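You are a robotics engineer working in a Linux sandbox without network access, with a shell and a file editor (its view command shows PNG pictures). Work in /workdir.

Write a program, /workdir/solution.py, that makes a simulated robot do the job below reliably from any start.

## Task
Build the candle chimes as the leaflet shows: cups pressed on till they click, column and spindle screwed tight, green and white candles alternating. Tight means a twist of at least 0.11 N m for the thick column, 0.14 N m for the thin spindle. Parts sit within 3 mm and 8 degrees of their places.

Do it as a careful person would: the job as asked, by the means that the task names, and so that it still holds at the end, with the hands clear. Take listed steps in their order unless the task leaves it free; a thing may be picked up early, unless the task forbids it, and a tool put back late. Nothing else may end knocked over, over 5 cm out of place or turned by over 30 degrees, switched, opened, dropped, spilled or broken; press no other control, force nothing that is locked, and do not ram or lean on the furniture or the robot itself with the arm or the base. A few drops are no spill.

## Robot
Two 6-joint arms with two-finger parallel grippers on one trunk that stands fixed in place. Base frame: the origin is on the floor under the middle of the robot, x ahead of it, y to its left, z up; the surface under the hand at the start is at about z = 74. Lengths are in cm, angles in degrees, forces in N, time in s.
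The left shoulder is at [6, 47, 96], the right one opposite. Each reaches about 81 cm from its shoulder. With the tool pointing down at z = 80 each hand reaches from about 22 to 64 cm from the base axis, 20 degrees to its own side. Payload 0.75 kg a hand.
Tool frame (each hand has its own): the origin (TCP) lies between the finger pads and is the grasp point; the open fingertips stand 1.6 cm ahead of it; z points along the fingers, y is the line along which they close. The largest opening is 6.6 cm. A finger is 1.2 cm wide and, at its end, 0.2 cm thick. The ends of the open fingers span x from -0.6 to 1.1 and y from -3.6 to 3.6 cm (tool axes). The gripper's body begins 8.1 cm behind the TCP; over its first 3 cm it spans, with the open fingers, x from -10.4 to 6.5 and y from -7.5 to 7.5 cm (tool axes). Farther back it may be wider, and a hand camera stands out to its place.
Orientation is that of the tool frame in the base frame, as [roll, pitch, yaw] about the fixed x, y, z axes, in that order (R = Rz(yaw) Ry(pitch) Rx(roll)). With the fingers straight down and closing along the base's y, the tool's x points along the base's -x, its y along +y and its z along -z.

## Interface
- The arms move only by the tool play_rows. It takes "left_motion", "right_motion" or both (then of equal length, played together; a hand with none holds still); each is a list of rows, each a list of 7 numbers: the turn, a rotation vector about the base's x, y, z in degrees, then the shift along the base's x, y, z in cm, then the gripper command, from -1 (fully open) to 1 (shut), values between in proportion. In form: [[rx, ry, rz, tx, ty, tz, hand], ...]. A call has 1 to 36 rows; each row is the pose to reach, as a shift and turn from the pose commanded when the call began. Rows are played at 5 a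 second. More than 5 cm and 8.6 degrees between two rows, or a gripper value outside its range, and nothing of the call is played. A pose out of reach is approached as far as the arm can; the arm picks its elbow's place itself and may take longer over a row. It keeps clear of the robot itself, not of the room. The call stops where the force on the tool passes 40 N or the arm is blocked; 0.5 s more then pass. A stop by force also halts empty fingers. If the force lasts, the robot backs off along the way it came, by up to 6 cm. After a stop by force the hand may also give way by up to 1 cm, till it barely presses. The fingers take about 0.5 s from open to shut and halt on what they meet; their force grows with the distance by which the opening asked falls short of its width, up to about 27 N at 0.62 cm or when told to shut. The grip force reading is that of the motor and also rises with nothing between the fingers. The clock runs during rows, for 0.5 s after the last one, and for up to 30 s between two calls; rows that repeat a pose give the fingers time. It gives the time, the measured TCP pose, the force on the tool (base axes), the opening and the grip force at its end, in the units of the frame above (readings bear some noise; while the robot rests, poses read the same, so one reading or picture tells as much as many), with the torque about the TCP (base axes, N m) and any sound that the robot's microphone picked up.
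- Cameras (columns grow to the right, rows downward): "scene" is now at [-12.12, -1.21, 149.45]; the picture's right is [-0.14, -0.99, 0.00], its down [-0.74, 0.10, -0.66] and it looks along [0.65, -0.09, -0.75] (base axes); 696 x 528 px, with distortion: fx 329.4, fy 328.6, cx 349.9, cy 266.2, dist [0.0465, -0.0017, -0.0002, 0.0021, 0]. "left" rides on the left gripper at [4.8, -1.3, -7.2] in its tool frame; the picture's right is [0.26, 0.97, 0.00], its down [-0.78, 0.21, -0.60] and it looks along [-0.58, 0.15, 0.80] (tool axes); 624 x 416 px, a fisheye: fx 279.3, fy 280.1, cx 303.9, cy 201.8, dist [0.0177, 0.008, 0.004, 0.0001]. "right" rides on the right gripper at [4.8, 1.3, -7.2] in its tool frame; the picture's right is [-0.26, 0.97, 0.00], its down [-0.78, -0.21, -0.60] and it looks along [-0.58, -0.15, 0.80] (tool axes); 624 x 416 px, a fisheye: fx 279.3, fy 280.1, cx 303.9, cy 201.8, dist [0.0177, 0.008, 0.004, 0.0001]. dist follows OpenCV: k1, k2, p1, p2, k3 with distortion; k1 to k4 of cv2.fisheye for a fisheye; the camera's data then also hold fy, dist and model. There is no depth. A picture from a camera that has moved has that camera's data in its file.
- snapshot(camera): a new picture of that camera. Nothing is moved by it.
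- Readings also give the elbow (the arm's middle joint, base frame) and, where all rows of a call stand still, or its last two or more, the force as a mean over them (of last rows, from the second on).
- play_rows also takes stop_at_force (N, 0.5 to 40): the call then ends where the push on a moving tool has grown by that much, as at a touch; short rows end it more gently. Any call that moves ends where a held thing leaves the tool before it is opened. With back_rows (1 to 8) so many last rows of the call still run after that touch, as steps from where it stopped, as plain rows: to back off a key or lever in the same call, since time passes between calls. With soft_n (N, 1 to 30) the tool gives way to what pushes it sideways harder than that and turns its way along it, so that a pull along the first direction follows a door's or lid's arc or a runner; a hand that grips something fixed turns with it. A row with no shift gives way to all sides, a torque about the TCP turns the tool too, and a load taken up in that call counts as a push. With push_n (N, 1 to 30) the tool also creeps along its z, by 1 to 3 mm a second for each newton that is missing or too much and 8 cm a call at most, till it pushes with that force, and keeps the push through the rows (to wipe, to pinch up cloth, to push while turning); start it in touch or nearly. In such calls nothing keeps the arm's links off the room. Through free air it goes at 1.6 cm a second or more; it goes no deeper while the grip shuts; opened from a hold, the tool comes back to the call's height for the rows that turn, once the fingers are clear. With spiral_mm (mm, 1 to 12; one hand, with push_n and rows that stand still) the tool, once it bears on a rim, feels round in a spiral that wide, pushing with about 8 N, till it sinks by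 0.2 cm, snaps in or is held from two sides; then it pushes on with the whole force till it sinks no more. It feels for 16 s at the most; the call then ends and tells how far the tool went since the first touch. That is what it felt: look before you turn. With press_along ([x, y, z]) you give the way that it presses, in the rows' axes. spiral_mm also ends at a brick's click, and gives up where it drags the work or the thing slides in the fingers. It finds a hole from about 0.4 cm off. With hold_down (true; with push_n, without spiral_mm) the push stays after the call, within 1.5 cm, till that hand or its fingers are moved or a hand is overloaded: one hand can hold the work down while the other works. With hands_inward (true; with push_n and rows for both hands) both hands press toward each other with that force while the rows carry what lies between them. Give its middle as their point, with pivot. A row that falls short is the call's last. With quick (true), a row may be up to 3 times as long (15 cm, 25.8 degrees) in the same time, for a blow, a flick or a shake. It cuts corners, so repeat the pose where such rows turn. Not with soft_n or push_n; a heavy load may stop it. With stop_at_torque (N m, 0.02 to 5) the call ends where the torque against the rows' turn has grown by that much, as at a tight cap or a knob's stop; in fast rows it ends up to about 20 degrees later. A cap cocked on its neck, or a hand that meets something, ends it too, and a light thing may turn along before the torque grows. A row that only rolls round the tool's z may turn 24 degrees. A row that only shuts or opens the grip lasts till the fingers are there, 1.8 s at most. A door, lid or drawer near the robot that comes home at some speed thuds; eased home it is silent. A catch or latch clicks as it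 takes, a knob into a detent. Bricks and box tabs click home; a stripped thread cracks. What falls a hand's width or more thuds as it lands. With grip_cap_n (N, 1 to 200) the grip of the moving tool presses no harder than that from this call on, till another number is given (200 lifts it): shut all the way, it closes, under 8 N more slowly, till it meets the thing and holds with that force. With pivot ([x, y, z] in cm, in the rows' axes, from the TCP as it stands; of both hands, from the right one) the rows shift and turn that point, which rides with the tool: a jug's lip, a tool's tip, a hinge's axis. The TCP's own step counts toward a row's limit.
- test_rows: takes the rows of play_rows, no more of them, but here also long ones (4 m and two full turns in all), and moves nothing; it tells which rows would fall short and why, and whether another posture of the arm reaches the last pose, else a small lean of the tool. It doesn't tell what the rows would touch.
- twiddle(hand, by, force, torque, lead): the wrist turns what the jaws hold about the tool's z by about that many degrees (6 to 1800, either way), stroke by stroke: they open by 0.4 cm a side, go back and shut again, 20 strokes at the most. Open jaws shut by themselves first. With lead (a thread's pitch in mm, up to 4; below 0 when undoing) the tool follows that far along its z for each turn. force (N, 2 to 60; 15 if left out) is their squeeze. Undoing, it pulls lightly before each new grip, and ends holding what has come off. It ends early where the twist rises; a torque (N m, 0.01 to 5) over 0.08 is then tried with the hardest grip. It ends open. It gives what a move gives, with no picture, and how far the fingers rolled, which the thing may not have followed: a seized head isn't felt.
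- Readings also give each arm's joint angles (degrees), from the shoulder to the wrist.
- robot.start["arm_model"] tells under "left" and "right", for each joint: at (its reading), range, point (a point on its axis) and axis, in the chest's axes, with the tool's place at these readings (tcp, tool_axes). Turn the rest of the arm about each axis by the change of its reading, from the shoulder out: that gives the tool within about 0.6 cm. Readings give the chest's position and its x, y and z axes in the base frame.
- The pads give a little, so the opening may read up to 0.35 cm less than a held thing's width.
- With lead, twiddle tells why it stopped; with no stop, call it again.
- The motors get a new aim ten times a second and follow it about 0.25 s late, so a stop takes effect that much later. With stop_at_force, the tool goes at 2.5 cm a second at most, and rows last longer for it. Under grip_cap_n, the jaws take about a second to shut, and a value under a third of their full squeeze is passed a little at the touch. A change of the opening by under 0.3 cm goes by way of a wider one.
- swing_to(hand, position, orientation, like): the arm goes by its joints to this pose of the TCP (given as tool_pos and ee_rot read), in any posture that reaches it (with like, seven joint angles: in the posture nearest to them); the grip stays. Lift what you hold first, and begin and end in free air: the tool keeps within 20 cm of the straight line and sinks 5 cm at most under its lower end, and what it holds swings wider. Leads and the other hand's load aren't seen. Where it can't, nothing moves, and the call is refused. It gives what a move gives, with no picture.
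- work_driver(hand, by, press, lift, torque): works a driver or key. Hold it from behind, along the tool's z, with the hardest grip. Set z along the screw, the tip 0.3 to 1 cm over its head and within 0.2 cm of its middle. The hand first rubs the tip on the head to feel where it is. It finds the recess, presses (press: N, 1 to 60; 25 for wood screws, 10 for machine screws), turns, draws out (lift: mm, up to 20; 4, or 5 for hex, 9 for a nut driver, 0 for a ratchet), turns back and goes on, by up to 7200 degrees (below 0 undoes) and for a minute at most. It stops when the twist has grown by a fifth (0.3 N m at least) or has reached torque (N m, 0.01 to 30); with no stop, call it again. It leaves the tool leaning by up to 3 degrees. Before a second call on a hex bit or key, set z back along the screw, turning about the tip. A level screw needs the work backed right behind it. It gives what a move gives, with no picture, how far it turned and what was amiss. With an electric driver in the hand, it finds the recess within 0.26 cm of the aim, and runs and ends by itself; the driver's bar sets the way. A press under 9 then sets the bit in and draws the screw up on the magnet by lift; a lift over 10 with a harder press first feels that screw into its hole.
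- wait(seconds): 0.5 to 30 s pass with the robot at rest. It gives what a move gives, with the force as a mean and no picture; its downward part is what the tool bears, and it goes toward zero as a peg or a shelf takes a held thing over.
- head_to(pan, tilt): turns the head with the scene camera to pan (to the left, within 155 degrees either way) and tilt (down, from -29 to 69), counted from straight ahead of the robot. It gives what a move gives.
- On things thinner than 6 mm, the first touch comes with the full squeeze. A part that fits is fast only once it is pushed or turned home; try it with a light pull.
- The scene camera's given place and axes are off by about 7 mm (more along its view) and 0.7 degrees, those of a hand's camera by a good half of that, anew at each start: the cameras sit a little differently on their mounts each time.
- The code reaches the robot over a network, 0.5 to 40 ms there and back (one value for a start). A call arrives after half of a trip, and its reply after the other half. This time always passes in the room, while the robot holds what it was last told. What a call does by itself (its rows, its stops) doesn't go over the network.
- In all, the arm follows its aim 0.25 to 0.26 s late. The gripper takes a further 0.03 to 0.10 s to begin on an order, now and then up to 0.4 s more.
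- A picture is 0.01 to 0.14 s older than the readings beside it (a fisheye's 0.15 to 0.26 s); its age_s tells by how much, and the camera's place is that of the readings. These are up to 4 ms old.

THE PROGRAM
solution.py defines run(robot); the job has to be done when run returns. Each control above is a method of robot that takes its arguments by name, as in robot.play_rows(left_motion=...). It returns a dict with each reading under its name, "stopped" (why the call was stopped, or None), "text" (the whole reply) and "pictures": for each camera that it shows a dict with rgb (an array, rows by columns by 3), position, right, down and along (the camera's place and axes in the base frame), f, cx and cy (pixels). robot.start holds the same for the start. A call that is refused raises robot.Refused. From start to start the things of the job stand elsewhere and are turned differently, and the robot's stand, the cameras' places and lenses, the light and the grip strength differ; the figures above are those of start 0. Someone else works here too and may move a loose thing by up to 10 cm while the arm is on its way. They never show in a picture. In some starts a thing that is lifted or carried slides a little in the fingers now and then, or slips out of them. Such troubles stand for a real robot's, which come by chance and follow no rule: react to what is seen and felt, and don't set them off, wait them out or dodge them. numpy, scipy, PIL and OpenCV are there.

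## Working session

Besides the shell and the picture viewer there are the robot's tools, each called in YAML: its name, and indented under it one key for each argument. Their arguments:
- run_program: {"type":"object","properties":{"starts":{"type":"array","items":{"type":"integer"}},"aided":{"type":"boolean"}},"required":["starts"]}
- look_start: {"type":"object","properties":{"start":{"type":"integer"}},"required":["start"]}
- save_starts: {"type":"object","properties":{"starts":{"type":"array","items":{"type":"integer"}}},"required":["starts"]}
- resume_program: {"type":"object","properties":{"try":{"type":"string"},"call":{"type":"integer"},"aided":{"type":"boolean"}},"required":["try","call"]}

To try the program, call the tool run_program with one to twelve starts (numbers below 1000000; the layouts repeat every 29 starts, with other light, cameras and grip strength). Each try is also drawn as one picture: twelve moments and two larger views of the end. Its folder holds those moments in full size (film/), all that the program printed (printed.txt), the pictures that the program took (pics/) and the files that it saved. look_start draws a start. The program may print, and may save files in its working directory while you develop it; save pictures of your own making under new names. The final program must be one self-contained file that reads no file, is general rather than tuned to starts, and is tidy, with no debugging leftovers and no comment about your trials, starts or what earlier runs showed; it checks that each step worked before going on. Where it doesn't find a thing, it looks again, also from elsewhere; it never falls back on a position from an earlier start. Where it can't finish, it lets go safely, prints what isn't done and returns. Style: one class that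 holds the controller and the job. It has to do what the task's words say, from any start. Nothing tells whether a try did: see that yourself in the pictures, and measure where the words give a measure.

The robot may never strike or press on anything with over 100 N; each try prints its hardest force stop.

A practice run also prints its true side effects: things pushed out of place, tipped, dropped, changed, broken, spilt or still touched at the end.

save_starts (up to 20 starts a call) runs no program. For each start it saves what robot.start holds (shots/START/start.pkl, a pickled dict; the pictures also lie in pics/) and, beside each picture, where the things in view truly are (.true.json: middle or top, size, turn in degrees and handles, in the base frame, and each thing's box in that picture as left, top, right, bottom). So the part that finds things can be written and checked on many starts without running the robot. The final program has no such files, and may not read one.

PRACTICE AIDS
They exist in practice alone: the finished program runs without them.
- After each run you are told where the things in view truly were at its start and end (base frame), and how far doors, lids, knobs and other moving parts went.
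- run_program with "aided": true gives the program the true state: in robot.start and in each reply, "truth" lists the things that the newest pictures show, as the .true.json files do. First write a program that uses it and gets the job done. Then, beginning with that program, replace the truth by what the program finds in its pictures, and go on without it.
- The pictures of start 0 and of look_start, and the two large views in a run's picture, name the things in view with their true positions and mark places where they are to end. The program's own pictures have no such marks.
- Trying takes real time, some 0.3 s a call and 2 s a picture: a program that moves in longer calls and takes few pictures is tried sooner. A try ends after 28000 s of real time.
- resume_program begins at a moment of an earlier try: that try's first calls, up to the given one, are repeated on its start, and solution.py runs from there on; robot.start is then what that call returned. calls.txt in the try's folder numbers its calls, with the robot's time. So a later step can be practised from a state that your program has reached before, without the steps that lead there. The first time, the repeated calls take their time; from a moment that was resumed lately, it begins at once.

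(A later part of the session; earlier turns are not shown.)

run_program:
  starts: [42,44,50,52,53,75,80,47,58,59]
  aided: true

```text
start 42: the program ran to its end; ended at 1069 s after 629 calls; force stops 0; side effects: none; picture: runs/041_start42/film.png
truly, at the start (base frame, cm): chimes foot middle [54.2, -5.2, 75.1], turned 17.0 degrees; green chime candle middle [56.9, 31.2, 77.6], turned -93.0 degrees; white chime candle middle [56.7, 26.2, 77.6], turned -93.0 degrees; green chime candle middle [56.4, 21.2, 77.6], turned -93.0 degrees; white chime candle middle [56.2, 16.2, 77.6], turned -93.0 degrees; bell bar middle [31.0, -6.6, 74.9], turned -100.0 degrees; bell middle [58.2, -18.8, 75.3], turned 3.0 degrees; bell middle [37.4, -33.1, 75.3], turned 18.0 degrees; fan wheel middle [42.8, -49.3, 75.7], turned -102.0 degrees; clover striker middle [55.6, -29.3, 79.0], turned -102.0 degrees; clover striker middle [54.3, -35.2, 79.0], turned -102.0 degrees; candle cup middle [37.3, -11.2, 75.4], turned 127.0 degrees; candle cup middle [43.8, 13.0, 75.4], turned -81.0 degrees; candle cup middle [37.2, 27.7, 75.4], turned 138.0 degrees; candle cup middle [40.6, -4.6, 75.4], turned 91.0 degrees; thick column middle [38.4, 19.7, 77.8], turned 125.0 degrees
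truly, at the end (base frame, cm): chimes foot middle [32.8, 1.5, 75.1], turned 16.0 degrees; green chime candle middle [28.2, 4.0, 79.2], turned -119.0 degrees; white chime candle middle [35.4, 6.1, 79.2], turned 47.0 degrees; green chime candle middle [37.4, -1.1, 79.2], turned 151.0 degrees; white chime candle middle [30.2, -3.1, 79.2], turned -75.0 degrees; bell bar middle [32.7, 1.5, 82.5], turned -71.0 degrees; bell middle [34.3, -2.7, 83.6], turned -55.0 degrees; bell middle [31.3, 5.8, 83.6], turned 141.0 degrees; fan wheel middle [32.8, 1.5, 90.3], turned -158.0 degrees; clover striker middle [26.4, -1.1, 87.8], turned -71.0 degrees; clover striker middle [39.1, 4.1, 87.8], turned -112.0 degrees; candle cup middle [30.3, -3.1, 76.2], turned 143.0 degrees; candle cup middle [37.4, -1.1, 76.2], turned -95.0 degrees; candle cup middle [28.2, 4.0, 76.2], turned 109.0 degrees; candle cup middle [35.3, 6.1, 76.2], turned -119.0 degrees; thick column middle [32.8, 1.5, 79.2], turned -123.0 degrees
603 striker 1 has not gone onto its seat.
629 The chimes are built.
626:striker 629:clear_hands [0.33, 0.26] cpu 137

start 44: the program ran to its end; ended at 963 s after 568 calls; force stops 0; side effects: none; picture: runs/041_start44/film.png
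truly, at the start (base frame, cm): chimes foot middle [50.7, -1.3, 75.1], turned -18.0 degrees; green chime candle middle [53.3, 29.9, 77.6], turned -80.0 degrees; white chime candle middle [54.2, 25.0, 77.6], turned -80.0 degrees; green chime candle middle [55.1, 20.1, 77.6], turned -80.0 degrees; white chime candle middle [56.0, 15.2, 77.6], turned -80.0 degrees; bell bar middle [45.5, -43.8, 74.9], turned -113.0 degrees; bell middle [30.4, -21.4, 75.3], turned 152.0 degrees; bell middle [55.8, -37.5, 75.3], turned -14.0 degrees; fan wheel middle [32.4, -43.5, 75.7], turned 177.0 degrees; clover striker middle [46.4, -17.1, 79.0], turned -73.0 degrees; clover striker middle [48.1, -22.9, 79.0], turned -73.0 degrees; candle cup middle [30.0, -27.8, 75.4], turned -110.0 degrees; candle cup middle [37.3, 17.5, 75.4], turned 177.0 degrees; candle cup middle [31.0, -2.8, 75.4], turned 177.0 degrees; candle cup middle [33.8, 25.5, 75.4], turned 62.0 degrees; thick column middle [37.2, 7.6, 77.8], turned -29.0 degrees
truly, at the end (base frame, cm): chimes foot middle [30.9, 0.7, 75.1], turned -24.0 degrees; green chime candle middle [35.8, 2.6, 79.2], turned 84.0 degrees; white chime candle middle [29.1, 5.6, 79.2], turned -143.0 degrees; green chime candle middle [25.9, -1.2, 79.2], turned -68.0 degrees; white chime candle middle [32.7, -4.2, 79.2], turned -55.0 degrees; bell bar middle [30.8, 0.7, 82.5], turned -22.0 degrees; bell middle [35.1, -0.9, 83.6], turned 174.0 degrees; bell middle [26.7, 2.4, 83.6], turned 9.0 degrees; fan wheel middle [30.8, 0.6, 90.3], turned 64.0 degrees; clover striker middle [33.9, 6.8, 87.8], turned 49.0 degrees; clover striker middle [27.8, -5.6, 87.8], turned -25.0 degrees; candle cup middle [29.0, 5.6, 76.2], turned -76.0 degrees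; candle cup middle [26.0, -1.2, 76.2], turned 45.0 degrees; candle cup middle [32.7, -4.2, 76.2], turned 104.0 degrees; candle cup middle [35.8, 2.5, 76.2], turned 38.0 degrees; thick column middle [30.9, 0.7, 79.2], turned -171.0 degrees
91 cup 3 has not gone onto its seat.
568 The chimes are built.
565:striker 568:clear_hands [0.36, 0.38] cpu 127

start 50: the program ran to its end; ended at 1147 s after 669 calls; force stops 0; side effects: none; picture: runs/041_start50/film.png
truly, at the start (base frame, cm): chimes foot middle [44.0, -17.6, 75.1], turned 62.0 degrees; green chime candle middle [42.6, 11.6, 77.6], turned -82.0 degrees; white chime candle middle [43.3, 6.6, 77.6], turned -82.0 degrees; green chime candle middle [44.0, 1.7, 77.6], turned -82.0 degrees; white chime candle middle [44.7, -3.3, 77.6], turned -82.0 degrees; bell bar middle [27.0, -41.9, 75.6], turned 159.0 degrees; bell middle [28.5, -56.6, 75.3], turned -89.0 degrees; bell middle [28.3, -50.1, 75.3], turned -19.0 degrees; fan wheel middle [55.8, -57.2, 75.7], turned -20.0 degrees; clover striker middle [50.0, -34.2, 79.0], turned -106.0 degrees; clover striker middle [48.3, -40.1, 79.0], turned -106.0 degrees; candle cup middle [28.8, 23.3, 75.4], turned -95.0 degrees; candle cup middle [53.1, -0.9, 75.4], turned 45.0 degrees; candle cup middle [21.9, -11.6, 75.4], turned 71.0 degrees; candle cup middle [25.8, 4.3, 75.4], turned -91.0 degrees; thick column middle [37.0, 24.6, 77.8], turned -86.0 degrees
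truly, at the end (base frame, cm): chimes foot middle [30.9, -0.7, 75.1], turned 41.0 degrees; green chime candle middle [36.1, -1.0, 79.2], turned 101.0 degrees; white chime candle middle [31.2, 4.5, 79.2], turned -169.0 degrees; green chime candle middle [25.6, -0.3, 79.2], turned -95.0 degrees; white chime candle middle [30.4, -5.9, 79.2], turned -81.0 degrees; bell bar middle [30.8, -0.8, 82.5], turned 133.0 degrees; bell middle [27.7, 2.5, 83.6], turned -152.0 degrees; bell middle [34.0, -4.0, 83.6], turned 83.0 degrees; fan wheel middle [30.8, -0.7, 90.3], turned 39.0 degrees; clover striker middle [36.1, 3.6, 87.8], turned 53.0 degrees; clover striker middle [25.4, -5.0, 87.8], turned -50.0 degrees; candle cup middle [25.6, -0.3, 76.2], turned -166.0 degrees; candle cup middle [36.1, -1.0, 76.2], turned 41.0 degrees; candle cup middle [31.2, 4.6, 76.2], turned 52.0 degrees; candle cup middle [30.5, -5.9, 76.2], turned -123.0 degrees; thick column middle [30.9, -0.7, 79.2], turned -42.0 degrees
113 cup 4 has left the fingers.
669 The chimes are built.
666:striker 669:clear_hands [0.28, 0.32] cpu 163

start 52: the program ran to its end; ended at 1153 s after 652 calls; force stops 1, the hardest at 40 N; side effects: none; picture: runs/041_start52/film.png
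truly, at the start (base frame, cm): chimes foot middle [25.4, 19.8, 75.1], turned -27.0 degrees; green chime candle middle [50.0, 38.1, 77.6], turned -81.0 degrees; white chime candle middle [50.8, 33.2, 77.6], turned -81.0 degrees; green chime candle middle [51.6, 28.3, 77.6], turned -81.0 degrees; white chime candle middle [52.4, 23.3, 77.6], turned -81.0 degrees; bell bar middle [27.8, -7.7, 74.9], turned 5.0 degrees; bell middle [22.3, -34.5, 75.3], turned 53.0 degrees; bell middle [31.6, -29.0, 75.3], turned 30.0 degrees; fan wheel middle [49.8, -33.9, 75.7], turned -163.0 degrees; clover striker middle [49.0, -5.2, 79.0], turned -72.0 degrees; clover striker middle [50.7, -11.0, 79.0], turned -72.0 degrees; candle cup middle [27.1, 3.0, 75.4], turned 169.0 degrees; candle cup middle [44.0, 36.6, 75.4], turned 149.0 degrees; candle cup middle [24.8, 41.9, 75.4], turned -96.0 degrees; candle cup middle [42.9, 21.3, 75.4], turned -47.0 degrees; thick column middle [21.9, 35.0, 77.8], turned 45.0 degrees
truly, at the end (base frame, cm): chimes foot middle [30.2, 2.9, 75.1], turned -29.0 degrees; green chime candle middle [25.1, 1.4, 79.2], turned 1.0 degrees; white chime candle middle [31.6, -2.2, 79.2], turned -164.0 degrees; green chime candle middle [35.3, 4.3, 79.2], turned -89.0 degrees; white chime candle middle [28.8, 7.9, 79.2], turned 76.0 degrees; bell bar middle [30.2, 3.0, 82.5], turned 154.0 degrees; bell middle [26.2, 5.0, 83.6], turned -123.0 degrees; bell middle [34.2, 1.0, 83.6], turned 4.0 degrees; fan wheel middle [30.2, 2.8, 90.3], turned -103.0 degrees; clover striker middle [28.6, -3.9, 87.8], turned -15.0 degrees; clover striker middle [31.7, 9.5, 87.8], turned -103.0 degrees; candle cup middle [28.7, 7.9, 76.2], turned 173.0 degrees; candle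 cup middle [25.2, 1.4, 76.2], turned 90.0 degrees; candle cup middle [31.6, -2.2, 76.2], turned -50.0 degrees; candle cup middle [35.2, 4.3, 76.2], turned -62.0 degrees; thick column middle [30.2, 2.9, 79.2], turned -40.0 degrees
589 striker 1 has not gone onto its seat.
607 striker 1 has not gone onto its seat.
624 striker 1 has not gone onto its seat.
652 The chimes are built.
649:striker 652:clear_hands [0.3, 0.37] cpu 170

start 53: the program ran to its end; ended at 420 s after 202 calls; force stops 0; side effects: none; picture: runs/041_start53/film.png
truly, at the start (base frame, cm): chimes foot middle [52.1, 3.0, 75.1], turned 167.0 degrees; green chime candle middle [55.2, 30.9, 77.6], turned -91.0 degrees; white chime candle middle [55.1, 25.9, 77.6], turned -91.0 degrees; green chime candle middle [55.1, 20.9, 77.6], turned -91.0 degrees; white chime candle middle [55.0, 15.9, 77.6], turned -91.0 degrees; bell bar middle [62.8, -34.6, 74.9], turned -47.0 degrees; bell middle [35.3, -15.6, 75.3], turned 164.0 degrees; bell middle [36.7, -7.3, 75.3], turned 63.0 degrees; fan wheel middle [47.9, -43.9, 75.7], turned -64.0 degrees; clover striker middle [51.7, -20.1, 79.0], turned -54.0 degrees; clover striker middle [55.3, -25.0, 79.0], turned -54.0 degrees; candle cup middle [44.8, 17.2, 75.4], turned -120.0 degrees; candle cup middle [38.3, 28.9, 75.4], turned -69.0 degrees; candle cup middle [35.1, 22.8, 75.4], turned -84.0 degrees; candle cup middle [34.6, 7.6, 75.4], turned 36.0 degrees; thick column middle [58.1, 38.0, 77.8], turned 71.0 degrees
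truly, at the end (base frame, cm): chimes foot middle [34.5, 5.0, 75.1], turned 168.0 degrees; green chime candle middle [55.2, 30.9, 77.6], turned -91.0 degrees; white chime candle middle [55.1, 25.9, 77.6], turned -91.0 degrees; green chime candle middle [55.1, 20.9, 77.6], turned -91.0 degrees; white chime candle middle [55.0, 15.9, 77.6], turned -91.0 degrees; bell bar middle [62.8, -34.6, 74.9], turned -47.0 degrees; bell middle [35.3, -15.6, 75.3], turned 164.0 degrees; bell middle [36.7, -7.3, 75.3], turned 63.0 degrees; fan wheel middle [47.9, -43.9, 75.7], turned -64.0 degrees; clover striker middle [51.7, -20.1, 79.0], turned -54.0 degrees; clover striker middle [55.3, -25.0, 79.0], turned -54.0 degrees; candle cup middle [31.7, 9.4, 76.2], turned -115.0 degrees; candle cup middle [30.1, 2.1, 76.2], turned -119.0 degrees; candle cup middle [35.2, 8.1, 76.1], turned 180.0 degrees; candle cup middle [38.9, 7.8, 76.2], turned 39.0 degrees; thick column middle [58.1, 38.0, 77.8], turned 71.0 degrees
64 cup 3 has left the fingers.
114 cup 1 or its seat has shifted.
149 cup 2 has left the fingers.
199 Cannot go on: no hand can bring cup 3 to its seat.
202 Not done: cup 3, column 1, bar 1, spindle 1, bell 1, bell 2, candle 1,
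194:cup 202:clear_hands [] cpu 67

start 75: the program ran to its end; ended at 1003 s after 582 calls; force stops 0; side effects: none; picture: runs/041_start75/film.png
truly, at the start (base frame, cm): chimes foot middle [43.4, -4.6, 75.1], turned -98.0 degrees; green chime candle middle [48.5, 33.7, 77.6], turned -112.0 degrees; white chime candle middle [46.7, 29.1, 77.6], turned -112.0 degrees; green chime candle middle [44.8, 24.5, 77.6], turned -112.0 degrees; white chime candle middle [43.0, 19.8, 77.6], turned -112.0 degrees; bell bar middle [31.1, -35.9, 74.9], turned 103.0 degrees; bell middle [45.9, -31.4, 75.3], turned -83.0 degrees; bell middle [58.1, -6.6, 75.3], turned -127.0 degrees; fan wheel middle [45.9, -51.0, 75.7], turned 174.0 degrees; clover striker middle [51.4, -18.7, 79.0], turned -75.0 degrees; clover striker middle [52.9, -24.6, 79.0], turned -75.0 degrees; candle cup middle [26.6, -9.9, 75.4], turned 107.0 degrees; candle cup middle [57.1, 0.3, 75.4], turned -152.0 degrees; candle cup middle [24.7, 17.8, 75.4], turned 126.0 degrees; candle cup middle [33.6, 11.7, 75.4], turned 38.0 degrees; thick column middle [54.5, 35.1, 77.8], turned -167.0 degrees
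truly, at the end (base frame, cm): chimes foot middle [31.8, 2.1, 75.1], turned -105.0 degrees; green chime candle middle [29.2, 6.7, 79.2], turned 45.0 degrees; white chime candle middle [36.4, 4.7, 79.2], turned 45.0 degrees; green chime candle middle [34.4, -2.4, 79.2], turned -120.0 degrees; white chime candle middle [27.3, -0.5, 79.2], turned 0.0 degrees; bell bar middle [31.7, 2.1, 82.5], turned 78.0 degrees; bell middle [32.7, 6.5, 83.6], turned -51.0 degrees; bell middle [30.8, -2.2, 83.6], turned -110.0 degrees; fan wheel middle [31.7, 2.1, 90.3], turned -16.0 degrees; clover striker middle [25.0, 4.1, 87.8], turned -107.0 degrees; clover striker middle [38.3, 0.2, 87.8], turned -106.0 degrees; candle cup middle [34.4, -2.4, 76.2], turned 92.0 degrees; candle cup middle [29.2, 6.7, 76.2], turned 37.0 degrees; candle cup middle [27.2, -0.5, 76.2], turned 111.0 degrees; candle cup middle [36.3, 4.7, 76.2], turned 23.0 degrees; thick column middle [31.8, 2.1, 79.2], turned 87.0 degrees
582 The chimes are built.
579:striker 582:clear_hands [0.29, 0.33] cpu 137

start 80: the program ran to its end; ended at 381 s after 183 calls; force stops 0; side effects: none; picture: runs/041_start80/film.png
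truly, at the start (base frame, cm): chimes foot middle [48.2, -11.4, 75.1], turned -167.0 degrees; green chime candle middle [46.7, 22.0, 77.6], turned -127.0 degrees; white chime candle middle [43.7, 18.0, 77.6], turned -127.0 degrees; green chime candle middle [40.8, 13.9, 77.6], turned -127.0 degrees; white chime candle middle [37.8, 9.9, 77.6], turned -127.0 degrees; bell bar middle [23.0, -40.5, 74.9], turned 99.0 degrees; bell middle [24.1, -22.3, 75.3], turned -111.0 degrees; bell middle [30.8, -44.9, 75.3], turned -11.0 degrees; fan wheel middle [52.4, -50.5, 75.7], turned -173.0 degrees; clover striker middle [57.3, -27.9, 79.0], turned -106.0 degrees; clover striker middle [55.5, -33.8, 79.0], turned -106.0 degrees; candle cup middle [32.7, -0.5, 75.4], turned 122.0 degrees; candle cup middle [62.2, 27.4, 75.4], turned 113.0 degrees; candle cup middle [52.2, 21.0, 75.4], turned -96.0 degrees; candle cup middle [30.9, 22.1, 75.4], turned 41.0 degrees; thick column middle [27.7, 14.7, 77.8], turned -34.0 degrees
truly, at the end (base frame, cm): chimes foot middle [31.6, 1.1, 75.1], turned -168.0 degrees; green chime candle middle [46.7, 22.0, 77.6], turned -127.0 degrees; white chime candle middle [43.7, 18.0, 77.6], turned -127.0 degrees; green chime candle middle [40.8, 13.9, 77.6], turned -127.0 degrees; white chime candle middle [37.8, 9.9, 77.6], turned -127.0 degrees; bell bar middle [23.0, -40.5, 74.9], turned 99.0 degrees; bell middle [24.1, -22.3, 75.3], turned -111.0 degrees; bell middle [30.8, -44.9, 75.3], turned -11.0 degrees; fan wheel middle [52.4, -50.5, 75.7], turned -173.0 degrees; clover striker middle [57.3, -27.9, 79.0], turned -106.0 degrees; clover striker middle [55.5, -33.8, 79.0], turned -106.0 degrees; candle cup middle [36.4, -14.1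, 75.4], turned 80.0 degrees; candle cup middle [27.2, 3.9, 76.2], turned -146.0 degrees; candle cup middle [36.0, -1.7, 76.2], turned -130.0 degrees; candle cup middle [28.8, -3.3, 76.2], turned 9.0 degrees; thick column middle [27.7, 14.7, 77.8], turned -34.0 degrees
53 cup 4 has left the fingers.
180 Cannot go on: no hand can bring cup 4 to its seat.
183 Not done: cup 4, column 1, bar 1, spindle 1, bell 1, bell 2, candle 1,
139:cup 183:clear_hands [] cpu 74

start 47: the program ran to its end; ended at 902 s after 545 calls; force stops 0; side effects: none; picture: runs/041_start47/film.png
truly, at the start (base frame, cm): chimes foot middle [33.2, -5.0, 75.1], turned -56.0 degrees; green chime candle middle [41.4, 27.7, 77.6], turned -112.0 degrees; white chime candle middle [39.5, 23.0, 77.6], turned -112.0 degrees; green chime candle middle [37.6, 18.4, 77.6], turned -112.0 degrees; white chime candle middle [35.8, 13.8, 77.6], turned -112.0 degrees; bell bar middle [35.2, -34.7, 76.0], turned 148.0 degrees; bell middle [26.1, -31.4, 75.3], turned -82.0 degrees; bell middle [23.3, -46.2, 75.3], turned -164.0 degrees; fan wheel middle [42.5, -55.1, 75.7], turned 84.0 degrees; clover striker middle [49.0, -16.8, 79.0], turned -84.0 degrees; clover striker middle [49.6, -22.8, 79.0], turned -84.0 degrees; candle cup middle [52.5, 26.7, 75.4], turned -18.0 degrees; candle cup middle [50.8, 39.7, 75.4], turned 127.0 degrees; candle cup middle [29.4, 11.6, 75.4], turned 150.0 degrees; candle cup middle [21.3, 12.1, 75.4], turned 22.0 degrees; thick column middle [56.4, 17.0, 77.8], turned -156.0 degrees
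truly, at the end (base frame, cm): chimes foot middle [31.5, -1.8, 75.1], turned -59.0 degrees; green chime candle middle [26.4, -0.6, 79.2], turned -14.0 degrees; white chime candle middle [32.7, 3.2, 79.2], turned -13.0 degrees; green chime candle middle [36.6, -3.1, 79.2], turned 31.0 degrees; white chime candle middle [30.2, -6.9, 79.2], turned -149.0 degrees; bell bar middle [31.5, -1.9, 82.5], turned 124.0 degrees; bell middle [34.0, -5.6, 83.6], turned -139.0 degrees; bell middle [28.9, 1.9, 83.6], turned 155.0 degrees; fan wheel middle [31.5, -1.8, 90.3], turned -149.0 degrees; clover striker middle [37.4, 1.7, 87.8], turned -101.0 degrees; clover striker middle [25.6, -5.4, 87.8], turned -58.0 degrees; candle cup middle [26.4, -0.6, 76.2], turned -124.0 degrees; candle cup middle [32.7, 3.3, 76.2], turned 52.0 degrees; candle cup middle [30.2, -6.9, 76.2], turned 126.0 degrees; candle cup middle [36.6, -3.1, 76.2], turned 128.0 degrees; thick column middle [31.5, -1.8, 79.2], turned 100.0 degrees
489 striker 2 has not gone onto its seat.
524 striker 1 has not gone onto its seat.
545 The chimes are built.
542:striker 545:clear_hands [0.44, 0.26] cpu 133

start 58: the program ran to its end; ended at 1056 s after 623 calls; force stops 0; side effects: none; picture: runs/041_start58/film.png
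truly, at the start (base frame, cm): chimes foot middle [38.9, -5.7, 75.1], turned -80.0 degrees; green chime candle middle [41.4, 27.6, 77.6], turned -103.0 degrees; white chime candle middle [40.4, 22.7, 77.6], turned -103.0 degrees; green chime candle middle [39.3, 17.8, 77.6], turned -103.0 degrees; white chime candle middle [38.2, 12.9, 77.6], turned -103.0 degrees; bell bar middle [58.5, -4.9, 74.9], turned -23.0 degrees; bell middle [25.5, -13.5, 75.3], turned -169.0 degrees; bell middle [62.7, -27.3, 75.3], turned -63.0 degrees; fan wheel middle [47.2, -44.7, 75.7], turned 172.0 degrees; clover striker middle [46.2, -21.0, 79.0], turned -87.0 degrees; clover striker middle [46.4, -27.1, 79.0], turned -87.0 degrees; candle cup middle [61.7, 1.5, 75.4], turned 8.0 degrees; candle cup middle [25.4, 31.1, 75.4], turned 167.0 degrees; candle cup middle [30.7, 7.8, 75.4], turned -4.0 degrees; candle cup middle [49.6, 22.0, 75.4], turned 1.0 degrees; thick column middle [32.2, 19.4, 77.8], turned -47.0 degrees
truly, at the end (base frame, cm): chimes foot middle [30.3, 1.4, 75.1], turned -84.0 degrees; green chime candle middle [26.2, 4.8, 79.2], turned 81.0 degrees; white chime candle middle [33.6, 5.5, 79.2], turned -9.0 degrees; green chime candle middle [34.4, -1.9, 79.2], turned 141.0 degrees; white chime candle middle [27.0, -2.7, 79.2], turned -54.0 degrees; bell bar middle [30.3, 1.3, 82.5], turned -81.0 degrees; bell middle [31.0, -3.1, 83.6], turned 96.0 degrees; bell middle [29.7, 5.7, 83.6], turned -86.0 degrees; fan wheel middle [30.3, 1.4, 90.3], turned -177.0 degrees; clover striker middle [37.2, 1.7, 87.8], turned -86.0 degrees; clover striker middle [23.5, 1.0, 87.8], turned -88.0 degrees; candle cup middle [34.3, -1.9, 76.2], turned -32.0 degrees; candle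 cup middle [26.2, 4.7, 76.2], turned -105.0 degrees; candle cup middle [27.0, -2.7, 76.2], turned 143.0 degrees; candle cup middle [33.6, 5.4, 76.2], turned -31.0 degrees; thick column middle [30.3, 1.4, 79.2], turned 92.0 degrees
64 cup 3 is not where it was.
142 cup 4 has not gone onto its seat.
158 cup 4 has not gone onto its seat.
163 cup 4 or its seat has shifted.
623 The chimes are built.
620:striker 623:clear_hands [0.28, 0.44] cpu 152

start 59: the program ran to its end; ended at 1092 s after 650 calls; force stops 0; side effects: none; picture: runs/041_start59/film.png
truly, at the start (base frame, cm): chimes foot middle [43.2, -11.2, 75.1], turned 100.0 degrees; green chime candle middle [47.7, 20.2, 77.6], turned -102.0 degrees; white chime candle middle [46.6, 15.3, 77.6], turned -102.0 degrees; green chime candle middle [45.6, 10.4, 77.6], turned -102.0 degrees; white chime candle middle [44.5, 5.5, 77.6], turned -102.0 degrees; bell bar middle [28.7, -39.9, 74.9], turned -122.0 degrees; bell middle [31.3, -28.2, 75.3], turned 40.0 degrees; bell middle [29.5, -11.3, 75.3], turned 131.0 degrees; fan wheel middle [54.0, -41.3, 75.7], turned -106.0 degrees; clover striker middle [59.4, -15.4, 79.0], turned -80.0 degrees; clover striker middle [60.3, -21.4, 79.0], turned -80.0 degrees; candle cup middle [49.3, 30.3, 75.4], turned -38.0 degrees; candle cup middle [38.4, 10.2, 75.4], turned -167.0 degrees; candle cup middle [59.0, 6.2, 75.4], turned 16.0 degrees; candle cup middle [64.5, -3.1, 75.4], turned 169.0 degrees; thick column middle [62.1, 28.1, 77.8], turned -10.0 degrees
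truly, at the end (base frame, cm): chimes foot middle [33.0, 2.5, 75.1], turned 93.0 degrees; green chime candle middle [29.0, 6.0, 79.2], turned 34.0 degrees; white chime candle middle [36.5, 6.4, 79.2], turned 49.0 degrees; green chime candle middle [36.9, -0.9, 79.2], turned 138.0 degrees; white chime candle middle [29.5, -1.5, 79.2], turned -57.0 degrees; bell bar middle [32.9, 2.4, 82.5], turned 96.0 degrees; bell middle [33.5, -2.1, 83.6], turned 63.0 degrees; bell middle [32.4, 6.8, 83.6], turned 138.0 degrees; fan wheel middle [33.0, 2.5, 90.3], turned 6.0 degrees; clover striker middle [39.7, 3.2, 87.8], turned -84.0 degrees; clover striker middle [26.1, 1.7, 87.8], turned -84.0 degrees; candle cup middle [29.1, 6.0, 76.2], turned -79.0 degrees; candle cup middle [29.5, -1.4, 76.2], turned 133.0 degrees; candle cup middle [36.9, -1.0, 76.2], turned -33.0 degrees; candle cup middle [36.5, 6.4, 76.2], turned 174.0 degrees; thick column middle [33.0, 2.5, 79.2], turned -119.0 degrees
650 The chimes are built.
647:striker 650:clear_hands [0.3, 0.29] cpu 140
```

```bash
cd /workdir; cat dev/lg.sh; sh dev/lg.sh 041_start80 44 183 . 190 | head -120
```

```text
# lg.sh run from to [pattern]
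awk -v a=$2 -v b=$3 '$1+0>=a && $1+0<=b' /workdir/runs/$1*/log.txt | grep -E "${4:-##|>>}" | sed -E 's/ +/ /g; s/\[ /[/g' | cut -c1-${5:-190}
44 fit ok sc 0.64 sur 0.6 vis 1.00 d 42 [-0.02 0.05 0.06 0.04 0.02 0.09] foot 1 est [48.41 -11.46 75.1 ] yaw 12.0 lean 0.0 | true [48.2, -11.4, 75.1] -167.0 0
44 fit ok sc 0.53 sur 0.5 vis 0.73 d 24 [0.02 -0.6 0.07 0.05 0.02 0.01] bar 1 est [22.97 -40.44 74.98] yaw 98.7 lean 5.9 | true [23.0, -40.5, 74.9] 99.0 0
44 fit ok sc 0.66 sur 0.4 vis 0.90 d 46 [-0.06 -0.02 0.07 -0.01 0.06 0.03] wheel 1 est [52.24 -50.64 75.7 ] yaw 6.6 lean 0.0 | true [52.4, -50.5, 75.7] -173.0 0
44 fit ok sc 0.76 sur 0.5 vis 1.00 d 31 [-0.03 -0.04 -0. 0.02 0.07 -0.05] spindle 1 est [32.54 -13.65 78.27] yaw 0.0 lean 0.0
44 fit ok sc 0.68 sur 0.1 vis 0.41 d 32 [-0.03 -0.03 0.17 0.16 -0.04 -0.12] rest 1 est [39.98 -32.09 74.6 ] yaw 89.6 lean 0.0
44 fit ok sc 0.59 sur 0.2 vis 1.00 d 29 [-0.01 0.01 0. -0.06 0.05 0.1 ] bell 2 est [30.72 -44.96 75.34] yaw 0.0 lean 0.0 | true [30.8, -44.9, 75.3] -11.0 0
44 fit ok sc 0.67 sur 0.3 vis 1.00 d 24 [-0.03 0.02 -0.01 0.21 0.16 -0. ] bell 1 est [24.18 -22.35 75.34] yaw 0.0 lean 0.0 | true [24.1, -22.3, 75.3] -111.0 0
44 fit ok sc 0.68 sur 0.0 vis 1.00 d 40 [0. 0. -0.01 0.06 0.1 -0.06] cup 4 est [32.89 -0.52 75.4 ] yaw 0.0 lean 0.0 | true [32.7, -0.5, 75.4] 122.0 0
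44 ## take right cup 4 tilt 0 w 2.0 [61.23 51.55 64.17 -3.01 64.21 1.89] t=135
46 fit ok sc 0.51 sur 1.0 vis 0.77 d 25 [0.01 0.07 0.05 -0.06 -0.03 0.09] foot 1 est [48.37 -11.47 75.1 ] yaw 12.1 lean 0.0 | true [48.2, -11.4, 75.1] -167.0 0
46 fit ok sc 0.88 sur 0.1 vis 0.90 d 27 [0.13 -0.02 0.17 0.01 -0.04 0.07] rack 1 est [42.57 15.92 74.94] yaw 53.0 lean 0.0
46 fit ok sc 0.75 sur 0.4 vis 0.78 d 21 [0.05 0.09 -0. -0. -0.05 0.03] candle 2 est [38.05 9.93 77.61] yaw 53.0 lean 0.1 | true [37.8, 9.9, 77.6] -127.0 0
46 fit ok sc 0.79 sur 0.8 vis 0.68 d 25 [0.03 0.05 -0.04 0.05 0. -0.04] candle 3 est [41.04 13.91 77.6 ] yaw 52.9 lean 0.1 | true [40.8, 13.9, 77.6] -127.0 0
46 fit ok sc 0.72 sur 0.1 vis 1.00 d 15 [0.06 -0.04 -0. 0.02 0.02 -0.03] cup 4 est [32.89 -0.51 75.4 ] yaw 0.0 lean 0.0 | true [32.7, -0.5, 75.4] 122.0 0
48 fit ok sc 0.55 sur 0.7 vis 0.55 d 23 [-0.12 -0.07 0.16 -0.01 -0.02 -0.01] foot 1 est [48.36 -11.46 75.1 ] yaw 12.1 lean 0.0 | true [48.2, -11.4, 75.1] -167.0 0
48 fit ok sc 0.88 sur 0.2 vis 0.79 d 26 [0.04 -0.07 0.21 -0.08 -0.04 0.07] rack 1 est [42.56 15.92 74.94] yaw 53.0 lean 0.0
48 fit ok sc 0.75 sur 0.6 vis 0.78 d 19 [0.04 0.07 0.02 -0.05 -0.05 0.04] candle 2 est [38.04 9.93 77.62] yaw 53.0 lean 0.1 | true [37.8, 9.9, 77.6] -127.0 0
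48 fit ok sc 0.67 sur 0.6 vis 1.00 d 12 [0.06 -0.1 0.01 -0.02 -0.01 -0.02] cup 4 est [32.89 -0.51 75.4 ] yaw 0.0 lean 0.0 | true [32.7, -0.5, 75.4] 122.0 0
48 fit ok sc 0.54 sur 0.1 vis 0.64 d 23 [-0.03 -0.01 0. 0.01 0.02 -0.02] candle 3 est [41.04 13.9 77.6 ] yaw 53.0 lean 0.1 | true [40.8, 13.9, 77.6] -127.0 0
48 fit ok sc 0.57 sur 0.5 vis 0.35 d 28 [-0.01 -0.01 0.09 -0.05 0.01 0.03] candle 4 est [44.05 17.93 77.61] yaw 53.0 lean 0.1 | true [43.7, 18.0, 77.6] -127.0 0
49 settle 1 [-0.19 0.04 0.22 -0.02 -0.07 -0.04]
50 ## taken 1.94 [0.06 0.29 -0.23 0.11 -0. 0.03] t=147
52 fit ok sc 0.51 sur 0.7 vis 0.68 d 24 [-0.1 -0.03 0.13 0.01 0.01 0.05] foot 1 est [48.37 -11.47 75.1 ] yaw 12.1 lean 0.0 | true [48.2, -11.4, 75.1] -167.0 0
52 fit ok sc 0.85 sur 0.2 vis 0.65 d 27 [0.17 0.05 0.05 0.03 0.01 0.06] rack 1 est [42.57 15.91 74.94] yaw 53.0 lean 0.0
52 fit ok sc 0.67 sur 0.1 vis 0.75 d 11 [0.36 -0.13 -0. 0.02 0.04 0.02] cup 4 est [32.86 -0.48 77.81] yaw -0.0 lean 0.5 | true [32.6, -0.5, 77.8] 125.0 0
52 fit ok sc 0.75 sur 0.5 vis 0.78 d 20 [0.05 0.09 -0. -0.02 -0.05 0.04] candle 2 est [38.05 9.92 77.62] yaw 53.0 lean 0.1 | true [37.8, 9.9, 77.6] -127.0 0
52 fit ok sc 0.65 sur 0.1 vis 0.66 d 24 [0.01 0.01 -0.01 0.01 -0. -0. ] candle 3 est [41.06 13.89 77.59] yaw 53.0 lean 0.1 | true [40.8, 13.9, 77.6] -127.0 0
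52 ## picked 1.94 [-0. -0.08 -0.23 0.07 0. 0.01] t=149
52 ## lower cup 4 on [33. -22.] t=149
53 >> ['heard: thud', 'stopped in row 17 (right hand): the held thing left the tool; the commanded pose is now the measured one']
53 ## lose cup 4 est [33.69 -19.73 86.8 ] yaw -13.4 lean 0.7 | true [38.9, -14.1, 75.4] 45.0 180 t=153
53 ## SAY Trying again: cup 4 has left the fingers.
58 fit ok sc 0.55 sur 1.1 vis 1.00 d 35 [-0.07 0.1 -0.04 0.04 -0.07 0.06] foot 1 est [48.38 -11.47 75.1 ] yaw 12.2 lean 0.0 | true [48.2, -11.4, 75.1] -167.0 0
58 fit ok sc 0.74 sur 0.4 vis 1.00 d 26 [-0.01 -0.08 -0.01 0. 0.03 -0.04] spindle 1 est [32.54 -13.65 78.27] yaw 0.0 lean 0.0
58 fit ok sc 0.70 sur 0.5 vis 0.91 d 42 [-0.1 0.02 0.11 0. 0.06 0.03] wheel 1 est [52.23 -50.61 75.7 ] yaw 6.6 lean 0.0 | true [52.4, -50.5, 75.7] -173.0 0
58 fit ok sc 0.78 sur 0.4 vis 0.83 d 27 [-0.49 -0.35 -0.31 0.15 -0.06 -0.11] rest 1 est [39.99 -32.08 74.6 ] yaw 89.5 lean 0.0
58 fit ok sc 0.51 sur 0.1 vis 1.00 d 22 [0. -0. -0.01 0. 0.02 0.03] bell 1 est [24.19 -22.33 75.34] yaw 0.0 lean 0.0 | true [24.1, -22.3, 75.3] -111.0 0
58 fit BAD sc 0.32 sur 0.2 vis 0.21 d 29 [0.01 -0.01 -0. -0.01 0.07 0.05] bell 2 est [30.72 -44.93 75.34] yaw 0.0 lean 0.0 | true [30.8, -44.9, 75.3] -11.0 0
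58 ## sight 1s cup[39. -14.]66 t=159
60 fit ok sc 0.56 sur 1.8 vis 0.98 d 29 [-0.11 0.21 -0.09 0.06 0.01 0.02] foot 1 est [48.37 -11.48 75.1 ] yaw 12.1 lean 0.0 | true [48.2, -11.4, 75.1] -167.0 0
60 fit ok sc 0.66 sur 0.2 vis 0.62 d 23 [0. -0.05 -0. -0.01 0. 0. ] spindle 1 est [32.53 -13.66 78.27] yaw 0.0 lean 0.0
60 fit ok sc 0.37 sur 1.2 vis 0.11 d 44 [-0.23 0.23 -0.82 0.1 -0.27 0.01] rack 1 est [42.57 15.89 74.94] yaw 52.9 lean 0.0
60 fit ok sc 0.70 sur 0.8 vis 0.20 d 42 [0.04 0.03 0.04 0.01 0.06 -0.06] wheel 1 est [52.21 -50.61 75.7 ] yaw 6.7 lean 0.0 | true [52.4, -50.5, 75.7] -173.0 0
60 fit ok sc 0.79 sur 1.5 vis 1.00 d 26 [-1.28 -0.16 -0.26 0.2 -0.19 -0.31] rest 1 est [39.98 -32.09 74.6 ] yaw 89.4 lean 0.0
60 fit ok sc 0.77 sur 0.2 vis 0.49 d 35 [-0.18 -0.42 0.19 0.13 -0.08 -0.04] block 1 est [56.41 -30.98 75.73] yaw 73.0 lean 0.0
60 fit ok sc 0.65 sur 0.2 vis 0.64 d 35 [0.02 0. -0.01 -0.02 -0.01 0.03] striker 1 est [55.52 -33.96 79.02] yaw 72.9 lean 1.0 | true [55.5, -33.8, 79.0] -106.0 1
60 fit ok sc 0.65 sur 0.3 vis 1.00 d 21 [-0.2 -1.31 -0.02 -0.02 0.26 -0. ] cup 4 est [39.02 -14.24 75.41] yaw -0.0 lean 178.7 | true [38.9, -14.1, 75.4] 45.0 180
60 ## take right foot 1 tilt 10 w 0.53 [41.14 47.45 72.74 -2.65 49.62 -0.41] t=162
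62 fit ok sc 0.69 sur 1.2 vis 0.72 d 14 [-0.29 0.11 -0.02 -0.05 0.01 -0.02] foot 1 est [48.32 -11.47 75.1 ] yaw 12.1 lean 0.0 | true [48.2, -11.4, 75.1] -167.0 0
62 fit ok sc 0.64 sur 0.7 vis 0.27 d 33 [-0.05 -0.09 0.36 0.08 -0.34 0.17] rack 1 est [42.58 15.89 74.94] yaw 52.9 lean 0.0
62 fit ok sc 0.67 sur 0.3 vis 0.39 d 25 [-0.51 -0.29 -0.05 -0.01 -0.05 -0.03] block 1 est [56.41 -30.98 75.73] yaw 73.0 lean 0.0
64 fit ok sc 0.66 sur 1.7 vis 0.65 d 12 [-0.27 0.03 0.18 0.01 -0.02 -0.04] foot 1 est [48.33 -11.48 75.1 ] yaw 12.3 lean 0.0 | true [48.2, -11.4, 75.1] -167.0 0
64 fit ok sc 0.63 sur 1.8 vis 0.22 d 32 [0.42 -1.02 0.87 0.04 -0.34 0.17] rack 1 est [42.58 15.89 74.94] yaw 53.0 lean 0.0
64 fit ok sc 0.65 sur 0.1 vis 0.20 d 23 [-0.3 -0.08 -0.12 -0.02 0. 0. ] block 1 est [56.4 -30.99 75.73] yaw 73.0 lean 0.0
65 settle 1 [0.05 0.04 0.18 0.06 0.09 -0.01]
66 ## taken 0.54 [-0.01 -0.01 -0.27 -0.08 -0.03 0.03] t=175
71 fit ok sc 0.78 sur 0.8 vis 0.70 d 17 [-0.08 -0.01 0.21 -0.03 -0.01 0.07] foot 1 est [31.81 1.05 75.1 ] yaw 11.4 lean 0.0 | true [31.6, 1.1, 75.1] -168.0 0
71 fit ok sc 0.75 sur 0.1 vis 0.09 d 29 [0.24 -0.03 0.09 -0.01 -0.05 0.01] rack 1 est [42.59 15.89 74.94] yaw 53.0 lean 0.0
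71 fit ok sc 0.71 sur 0.0 vis 0.15 d 21 [0. 0.02 -0. -0. 0. -0.01] spindle 1 est [32.52 -13.66 78.27] yaw 0.0 lean 0.0
71 fit ok sc 0.78 sur 0.5 vis 0.40 d 23 [-0.04 -0.03 0.05 -0.02 -0.07 -0. ] column 1 est [28.02 14.67 77.8 ] yaw 0.0 lean 0.0 | true [27.7, 14.7, 77.8] -34.0 0
71 fit BAD sc 0.02 sur 0.2 vis 1.00 d 22 [0.22 -0.28 0.19 0.02 0.03 -0.08] cup 4 est [39.03 -14.24 75.42] yaw -0.0 lean 178.7 | true [36.4, -14.1, 75.4] 80.0 180
73 fit ok sc 0.56 sur 3.4 vis 0.26 d 30 [0.08 0.08 0.19 -0.13 -0.16 0.02] foot 1 est [31.83 1.05 75.1 ] yaw 11.4 lean 0.0 | true [31.6, 1.1, 75.1] -168.0 0
73 fit ok sc 0.70 sur 1.3 vis 0.64 d 22 [0.04 -0.11 0.04 0.05 0.05 0.01] spindle 1 est [32.54 -13.64 78.27] yaw 0.0 lean 0.0
73 fit ok sc 0.39 sur 0.8 vis 0.11 d 44 [-0.25 0.26 -0.64 0.08 -0.19 -0.04] rack 1 est [42.61 15.87 74.94] yaw 53.0 lean 0.0
73 fit ok sc 0.74 sur 0.4 vis 0.15 d 42 [0.02 0.05 -0.01 -0.03 0.01 -0.07] wheel 1 est [52.2 -50.6 75.7] yaw 6.6 lean 0.0 | true [52.4, -50.5, 75.7] -173.0 0
73 fit ok sc 0.81 sur 1.4 vis 1.00 d 26 [-1.26 -0.1 -0.3 0.18 -0.2 -0.32] rest 1 est [40. -32.08 74.6 ] yaw 89.3 lean 0.0
73 fit ok sc 0.80 sur 0.3 vis 0.51 d 35 [-0.13 -0.33 0.17 0.08 -0.09 -0. ] block 1 est [56.42 -30.99 75.73] yaw 72.9 lean 0.0
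73 fit ok sc 0.64 sur 0.5 vis 0.66 d 35 [0.03 -0.01 -0.01 -0.03 -0.03 0.04] striker 1 est [55.52 -33.96 79.03] yaw 72.9 lean 1.0 | true [55.5, -33.8, 79.0] -106.0 1
73 fit BAD sc 0.01 sur 0.0 vis 1.00 d 21 [-0.04 0.1 0. 0.02 0. -0.02] cup 4 est [39.04 -14.23 75.42] yaw -0.0 lean 178.7 | true [36.4, -14.1, 75.4] 80.0 180
75 fit ok sc 0.63 sur 1.1 vis 0.71 d 27 [0.02 0.1 0.01 0.02 -0.02 0.1 ] foot 1 est [31.83 1.05 75.1 ] yaw 11.5 lean 0.0 | true [31.6, 1.1, 75.1] -168.0 0
75 fit ok sc 0.61 sur 0.1 vis 1.00 d 22 [-0.01 -0.07 0. 0.01 -0. -0.01] spindle 1 est [32.54 -13.64 78.27] yaw 0.0 lean 0.0
75 fit ok sc 0.86 sur 0.1 vis 0.16 d 40 [0.16 -0.16 0.07 0.04 0.1 -0.05] rack 1 est [42.61 15.87 74.94] yaw 53.0 lean 0.0
75 fit ok sc 0.76 sur 0.8 vis 0.89 d 30 [-0.84 -0.16 -0.38 0.19 -0.31 -0.33] rest 1 est [40. -32.07 74.6 ] yaw 89.3 lean 0.0
75 fit ok sc 0.65 sur 0.3 vis 0.52 d 39 [-0.27 -0.35 0.09 -0.02 -0.08 0.01] block 1 est [56.42 -30.99 75.73] yaw 73.0 lean 0.0
75 fit ok sc 0.66 sur 0.6 vis 0.81 d 38 [-0.02 0.02 -0.08 -0.01 -0.06 -0. ] striker 2 est [57.37 -28.14 79.03] yaw 74.8 lean 0.9 | true [57.3, -27.9, 79.0] -106.0 1
75 fit ok sc 0.56 sur 0.2 vis 0.98 d 36 [-0.01 -0.01 0.01 0.01 0.18 0.12] bell 2 est [30.72 -44.91 75.34] yaw 0.0 lean 0.0 | true [30.8, -44.9, 75.3] -11.0 0
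75 fit BAD sc 0.03 sur 0.0 vis 1.00 d 21 [-0.17 -0.3 0.01 -0.01 -0.01 0.02] cup 4 est [39.05 -14.23 75.41] yaw -0.0 lean 178.7 | true [36.4, -14.1, 75.4] 80.0 180
75 ## lose cup 4 est [39.05 -14.23 75.41] yaw -0.0 lean 178.7 | true [36.4, -14.1, 75.4] 80.0 180 t=195
77 fit ok sc 0.53 sur 2.1 vis 0.29 d 30 [-0.01 -0.03 0.16 -0.06 -0.14 0.01] foot 1 est [31.82 1.05 75.1 ] yaw 11.5 lean 0.0 | true [31.6, 1.1, 75.1] -168.0 0
77 fit ok sc 0.70 sur 4.4 vis 0.72 d 22 [0.07 -0.14 0.07 0.09 0.07 0.01] spindle 1 est [32.56 -13.63 78.27] yaw 0.0 lean 0.0
77 fit ok sc 0.40 sur 0.5 vis 0.10 d 44 [-0.2 0.2 -0.47 0.06 -0.13 -0.03] rack 1 est [42.63 15.87 74.94] yaw 52.9 lean 0.0
77 fit ok sc 0.73 sur 0.9 vis 0.14 d 42 [0.03 0.06 0.01 -0.03 0.04 -0.09] wheel 1 est [52.2 -50.58 75.7 ] yaw 6.6 lean 0.0 | true [52.4, -50.5, 75.7] -173.0 0
77 fit ok sc 0.82 sur 1.4 vis 1.00 d 26 [-1.25 -0.13 -0.21 0.18 -0.17 -0.33] rest 1 est [40.01 -32.06 74.6 ] yaw 89.2 lean 0.0
77 fit ok sc 0.82 sur 0.2 vis 0.53 d 35 [-0.19 -0.48 0.07 0.12 -0.06 -0.03] block 1 est [56.42 -30.99 75.73] yaw 72.9 lean 0.0
77 fit ok sc 0.64 sur 0.1 vis 0.78 d 35 [0.02 -0. -0.01 -0.01 -0.01 0.02] striker 1 est [55.52 -33.96 79.03] yaw 72.8 lean 1.0 | true [55.5, -33.8, 79.0] -106.0 1
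77 ## sight 1s cup[37. -14.]180 t=200
79 fit ok sc 0.48 sur 0.1 vis 0.31 d 31 [0.02 -0.03 0.02 0. -0.02 0.02] foot 1 est [31.82 1.04 75.1 ] yaw 11.5 lean 0.0 | true [31.6, 1.1, 75.1] -168.0 0
79 fit ok sc 0.66 sur 0.5 vis 1.00 d 23 [-0.03 -0.03 -0.01 -0.02 -0. -0.01] spindle 1 est [32.55 -13.63 78.27] yaw 0.0 lean 0.0
79 fit ok sc 0.61 sur 0.0 vis 0.53 d 45 [0.05 0. 0.09 0.03 0.01 -0.03] rack 1 est [42.62 15.87 74.94] yaw 52.9 lean 0.0
79 fit ok sc 0.64 sur 0.0 vis 0.10 d 43 [-0. 0. -0. -0. 0. -0.] wheel 1 est [52.2 -50.58 75.7 ] yaw 6.6 lean 0.0 | true [52.4, -50.5, 75.7] -173.0 0
79 fit ok sc 0.80 sur 1.2 vis 1.00 d 27 [-1.21 -0.1 -0.27 0.17 -0.19 -0.28] rest 1 est [40.01 -32.07 74.6 ] yaw 89.2 lean 0.0
79 fit ok sc 0.78 sur 0.3 vis 0.51 d 37 [-0.25 -0.42 0.12 0.08 -0.07 -0. ] block 1 est [56.42 -31. 75.73] yaw 73.0 lean 0.0
79 fit ok sc 0.65 sur 0.3 vis 0.63 d 36 [0.02 -0.01 -0.05 -0.02 -0.02 0.02] striker 1 est [55.52 -33.96 79.03] yaw 72.8 lean 1.0 | true [55.5, -33.8, 79.0] -106.0 1
79 fit ok sc 0.69 sur 0.0 vis 1.00 d 21 [0.14 -0.37 -0.01 -0.02 0.07 -0.01] cup 4 est [36.54 -14.15 75.4 ] yaw -0.0 lean 179.6 | true [36.4, -14.1, 75.4] 80.0 180
79 ## take left cup 3 tilt 10 w 2.0 [45.88 20.58 126.13 -4.13 25.71 -2.47] t=203
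82 fit ok sc 0.46 sur 0.2 vis 0.11 d 28 [-0.01 0.02 -0.02 -0.03 -0.01 0.04] foot 1 est [31.82 1.04 75.1 ] yaw 11.5 lean 0.0 | true [31.6, 1.1, 75.1] -168.0 0
82 fit ok sc 0.86 sur 0.1 vis 0.43 d 23 [-0.06 -0.03 -0.05 -0.02 0.01 0.05] rack 1 est [42.63 15.87 74.94] yaw 52.9 lean 0.0
82 fit ok sc 0.77 sur 0.8 vis 0.44 d 17 [0.09 0.11 0.02 -0.04 0.05 0.06] column 1 est [28.03 14.66 77.8 ] yaw 0.0 lean 0.0 | true [27.7, 14.7, 77.8] -34.0 0
82 fit ok sc 0.86 sur 0.5 vis 0.77 d 23 [0.02 -0.01 -0.05 -0.02 -0.04 -0. ] candle 3 est [41.08 13.85 77.59] yaw 52.9 lean 0.2 | true [40.8, 13.9, 77.6] -127.0 0
82 fit ok sc 0.70 sur 0.5 vis 0.77 d 23 [-0.22 0.09 -0.03 0. -0.05 -0.01] candle 4 est [44.09 17.87 77.61] yaw 52.9 lean 0.3 | true [43.7, 18.0, 77.6] -127.0 0
82 fit ok sc 0.59 sur 1.0 vis 0.37 d 24 [-0.05 0.02 -0.02 -0.02 -0.04 -0.01] candle 2 est [38.06 9.88 77.62] yaw 52.9 lean 0.1 | true [37.8, 9.9, 77.6] -127.0 0
82 fit ok sc 0.78 sur 0.1 vis 1.00 d 15 [-0.03 -0.02 -0. -0.01 0.02 0.03] cup 3 est [31.23 22.07 75.4 ] yaw 0.0 lean 0.0 | true [30.9, 22.1, 75.4] 41.0 0
84 fit ok sc 0.84 sur 0.2 vis 0.45 d 22 [-0.11 -0. 0.03 -0.08 0.04 0.06] rack 1 est [42.61 15.86 74.94] yaw 52.9 lean 0.0
84 fit ok sc 0.80 sur 0.3 vis 0.22 d 15 [0.06 0. -0. 0. 0.04 0.01] column 1 est [28.03 14.67 77.8 ] yaw 0.0 lean 0.0 | true [27.7, 14.7, 77.8] -34.0 0
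84 fit ok sc 0.75 sur 0.3 vis 1.00 d 12 [-0.06 -0.01 0. -0.02 0.03 0.03] cup 3 est [31.23 22.07 75.4 ] yaw 0.0 lean 0.0 | true [30.9, 22.1, 75.4] 41.0 0
84 fit ok sc 0.88 sur 0.1 vis 0.77 d 21 [-0.04 0.02 0.01 -0.01 0.02 0.01] candle 3 est [41.08 13.86 77.59] yaw 52.9 lean 0.1 | true [40.8, 13.9, 77.6] -127.0 0
84 fit ok sc 0.69 sur 0.2 vis 0.77 d 22 [-0.21 0.1 -0.01 0.01 -0.02 -0.01] candle 4 est [44.08 17.87 77.61] yaw 52.9 lean 0.4 | true [43.7, 18.0, 77.6] -127.0 0
84 fit ok sc 0.55 sur 0.1 vis 0.57 d 22 [0.09 -0.08 -0. 0. -0. -0. ] candle 2 est [38.06 9.88 77.62] yaw 52.9 lean 0.0 | true [37.8, 9.9, 77.6] -127.0 0
85 settle 1 [-0.24 0.2 0.46 -0.07 0.05 -0.06]
86 ## taken 2.07 [0.14 -0.12 -0.6 0.03 -0.05 0.02] t=223
88 fit ok sc 0.61 sur 0.3 vis 0.15 d 28 [0.12 0. 0.04 0.03 -0.03 -0.02] foot 1 est [31.82 1.04 75.1 ] yaw 11.5 lean 0.0 | true [31.6, 1.1, 75.1] -168.0 0
88 fit ok sc 0.83 sur 0.0 vis 0.29 d 23 [-0.03 -0.04 -0. -0.01 0.01 0.03] rack 1 est [42.6 15.86 74.94] yaw 52.9 lean 0.0
88 fit ok sc 0.80 sur 0.2 vis 0.38 d 16 [0.02 -0.05 0.01 0. 0.01 0.02] column 1 est [28.03 14.67 77.8 ] yaw 0.0 lean 0.0 | true [27.7, 14.7, 77.8] -34.0 0
88 fit ok sc 0.72 sur 0.6 vis 0.84 d 11 [0.38 -0.09 0.05 -0.02 0.08 0.05] cup 3 est [31.15 22.16 77.87] yaw -0.3 lean 0.5 | true [30.8, 22.2, 77.9] 40.0 1
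88 fit ok sc 0.87 sur 0.4 vis 0.77 d 22 [0.02 -0.02 -0.02 -0.01 -0.02 -0.01] candle 3 est [41.07 13.85 77.59] yaw 52.9 lean 0.1 | true [40.8, 13.9, 77.6] -127.0 0
88 fit BAD sc 0.40 sur 1.2 vis 0.10 d 23 [0.11 -0.06 -0.03 -0.02 -0.03 0.01] candle 4 est [44.07 17.87 77.61] yaw 52.9 lean 0.4 | true [43.7, 18.0, 77.6] -127.0 0
88 ## picked 2.07 [-0.19 0.09 -0.6 0.08 -0.01 -0.03] t=224
88 ## lower cup 3 on foot 1 t=224
90 fit ok sc 0.68 sur 1.4 vis 0.68 d 15 [0.16 0.13 -0.19 0.09 0.03 0.03] foot 1 est [31.85 1.04 75.1 ] yaw 11.4 lean 0.0 | true [31.6, 1.1, 75.1] -168.0 0
90 fit ok sc 0.91 sur 0.0 vis 0.13 d 26 [-0.09 -0.07 0.15 -0.03 -0.03 0.01] rack 1 est [42.6 15.84 74.94] yaw 52.9 lean 0.0
```

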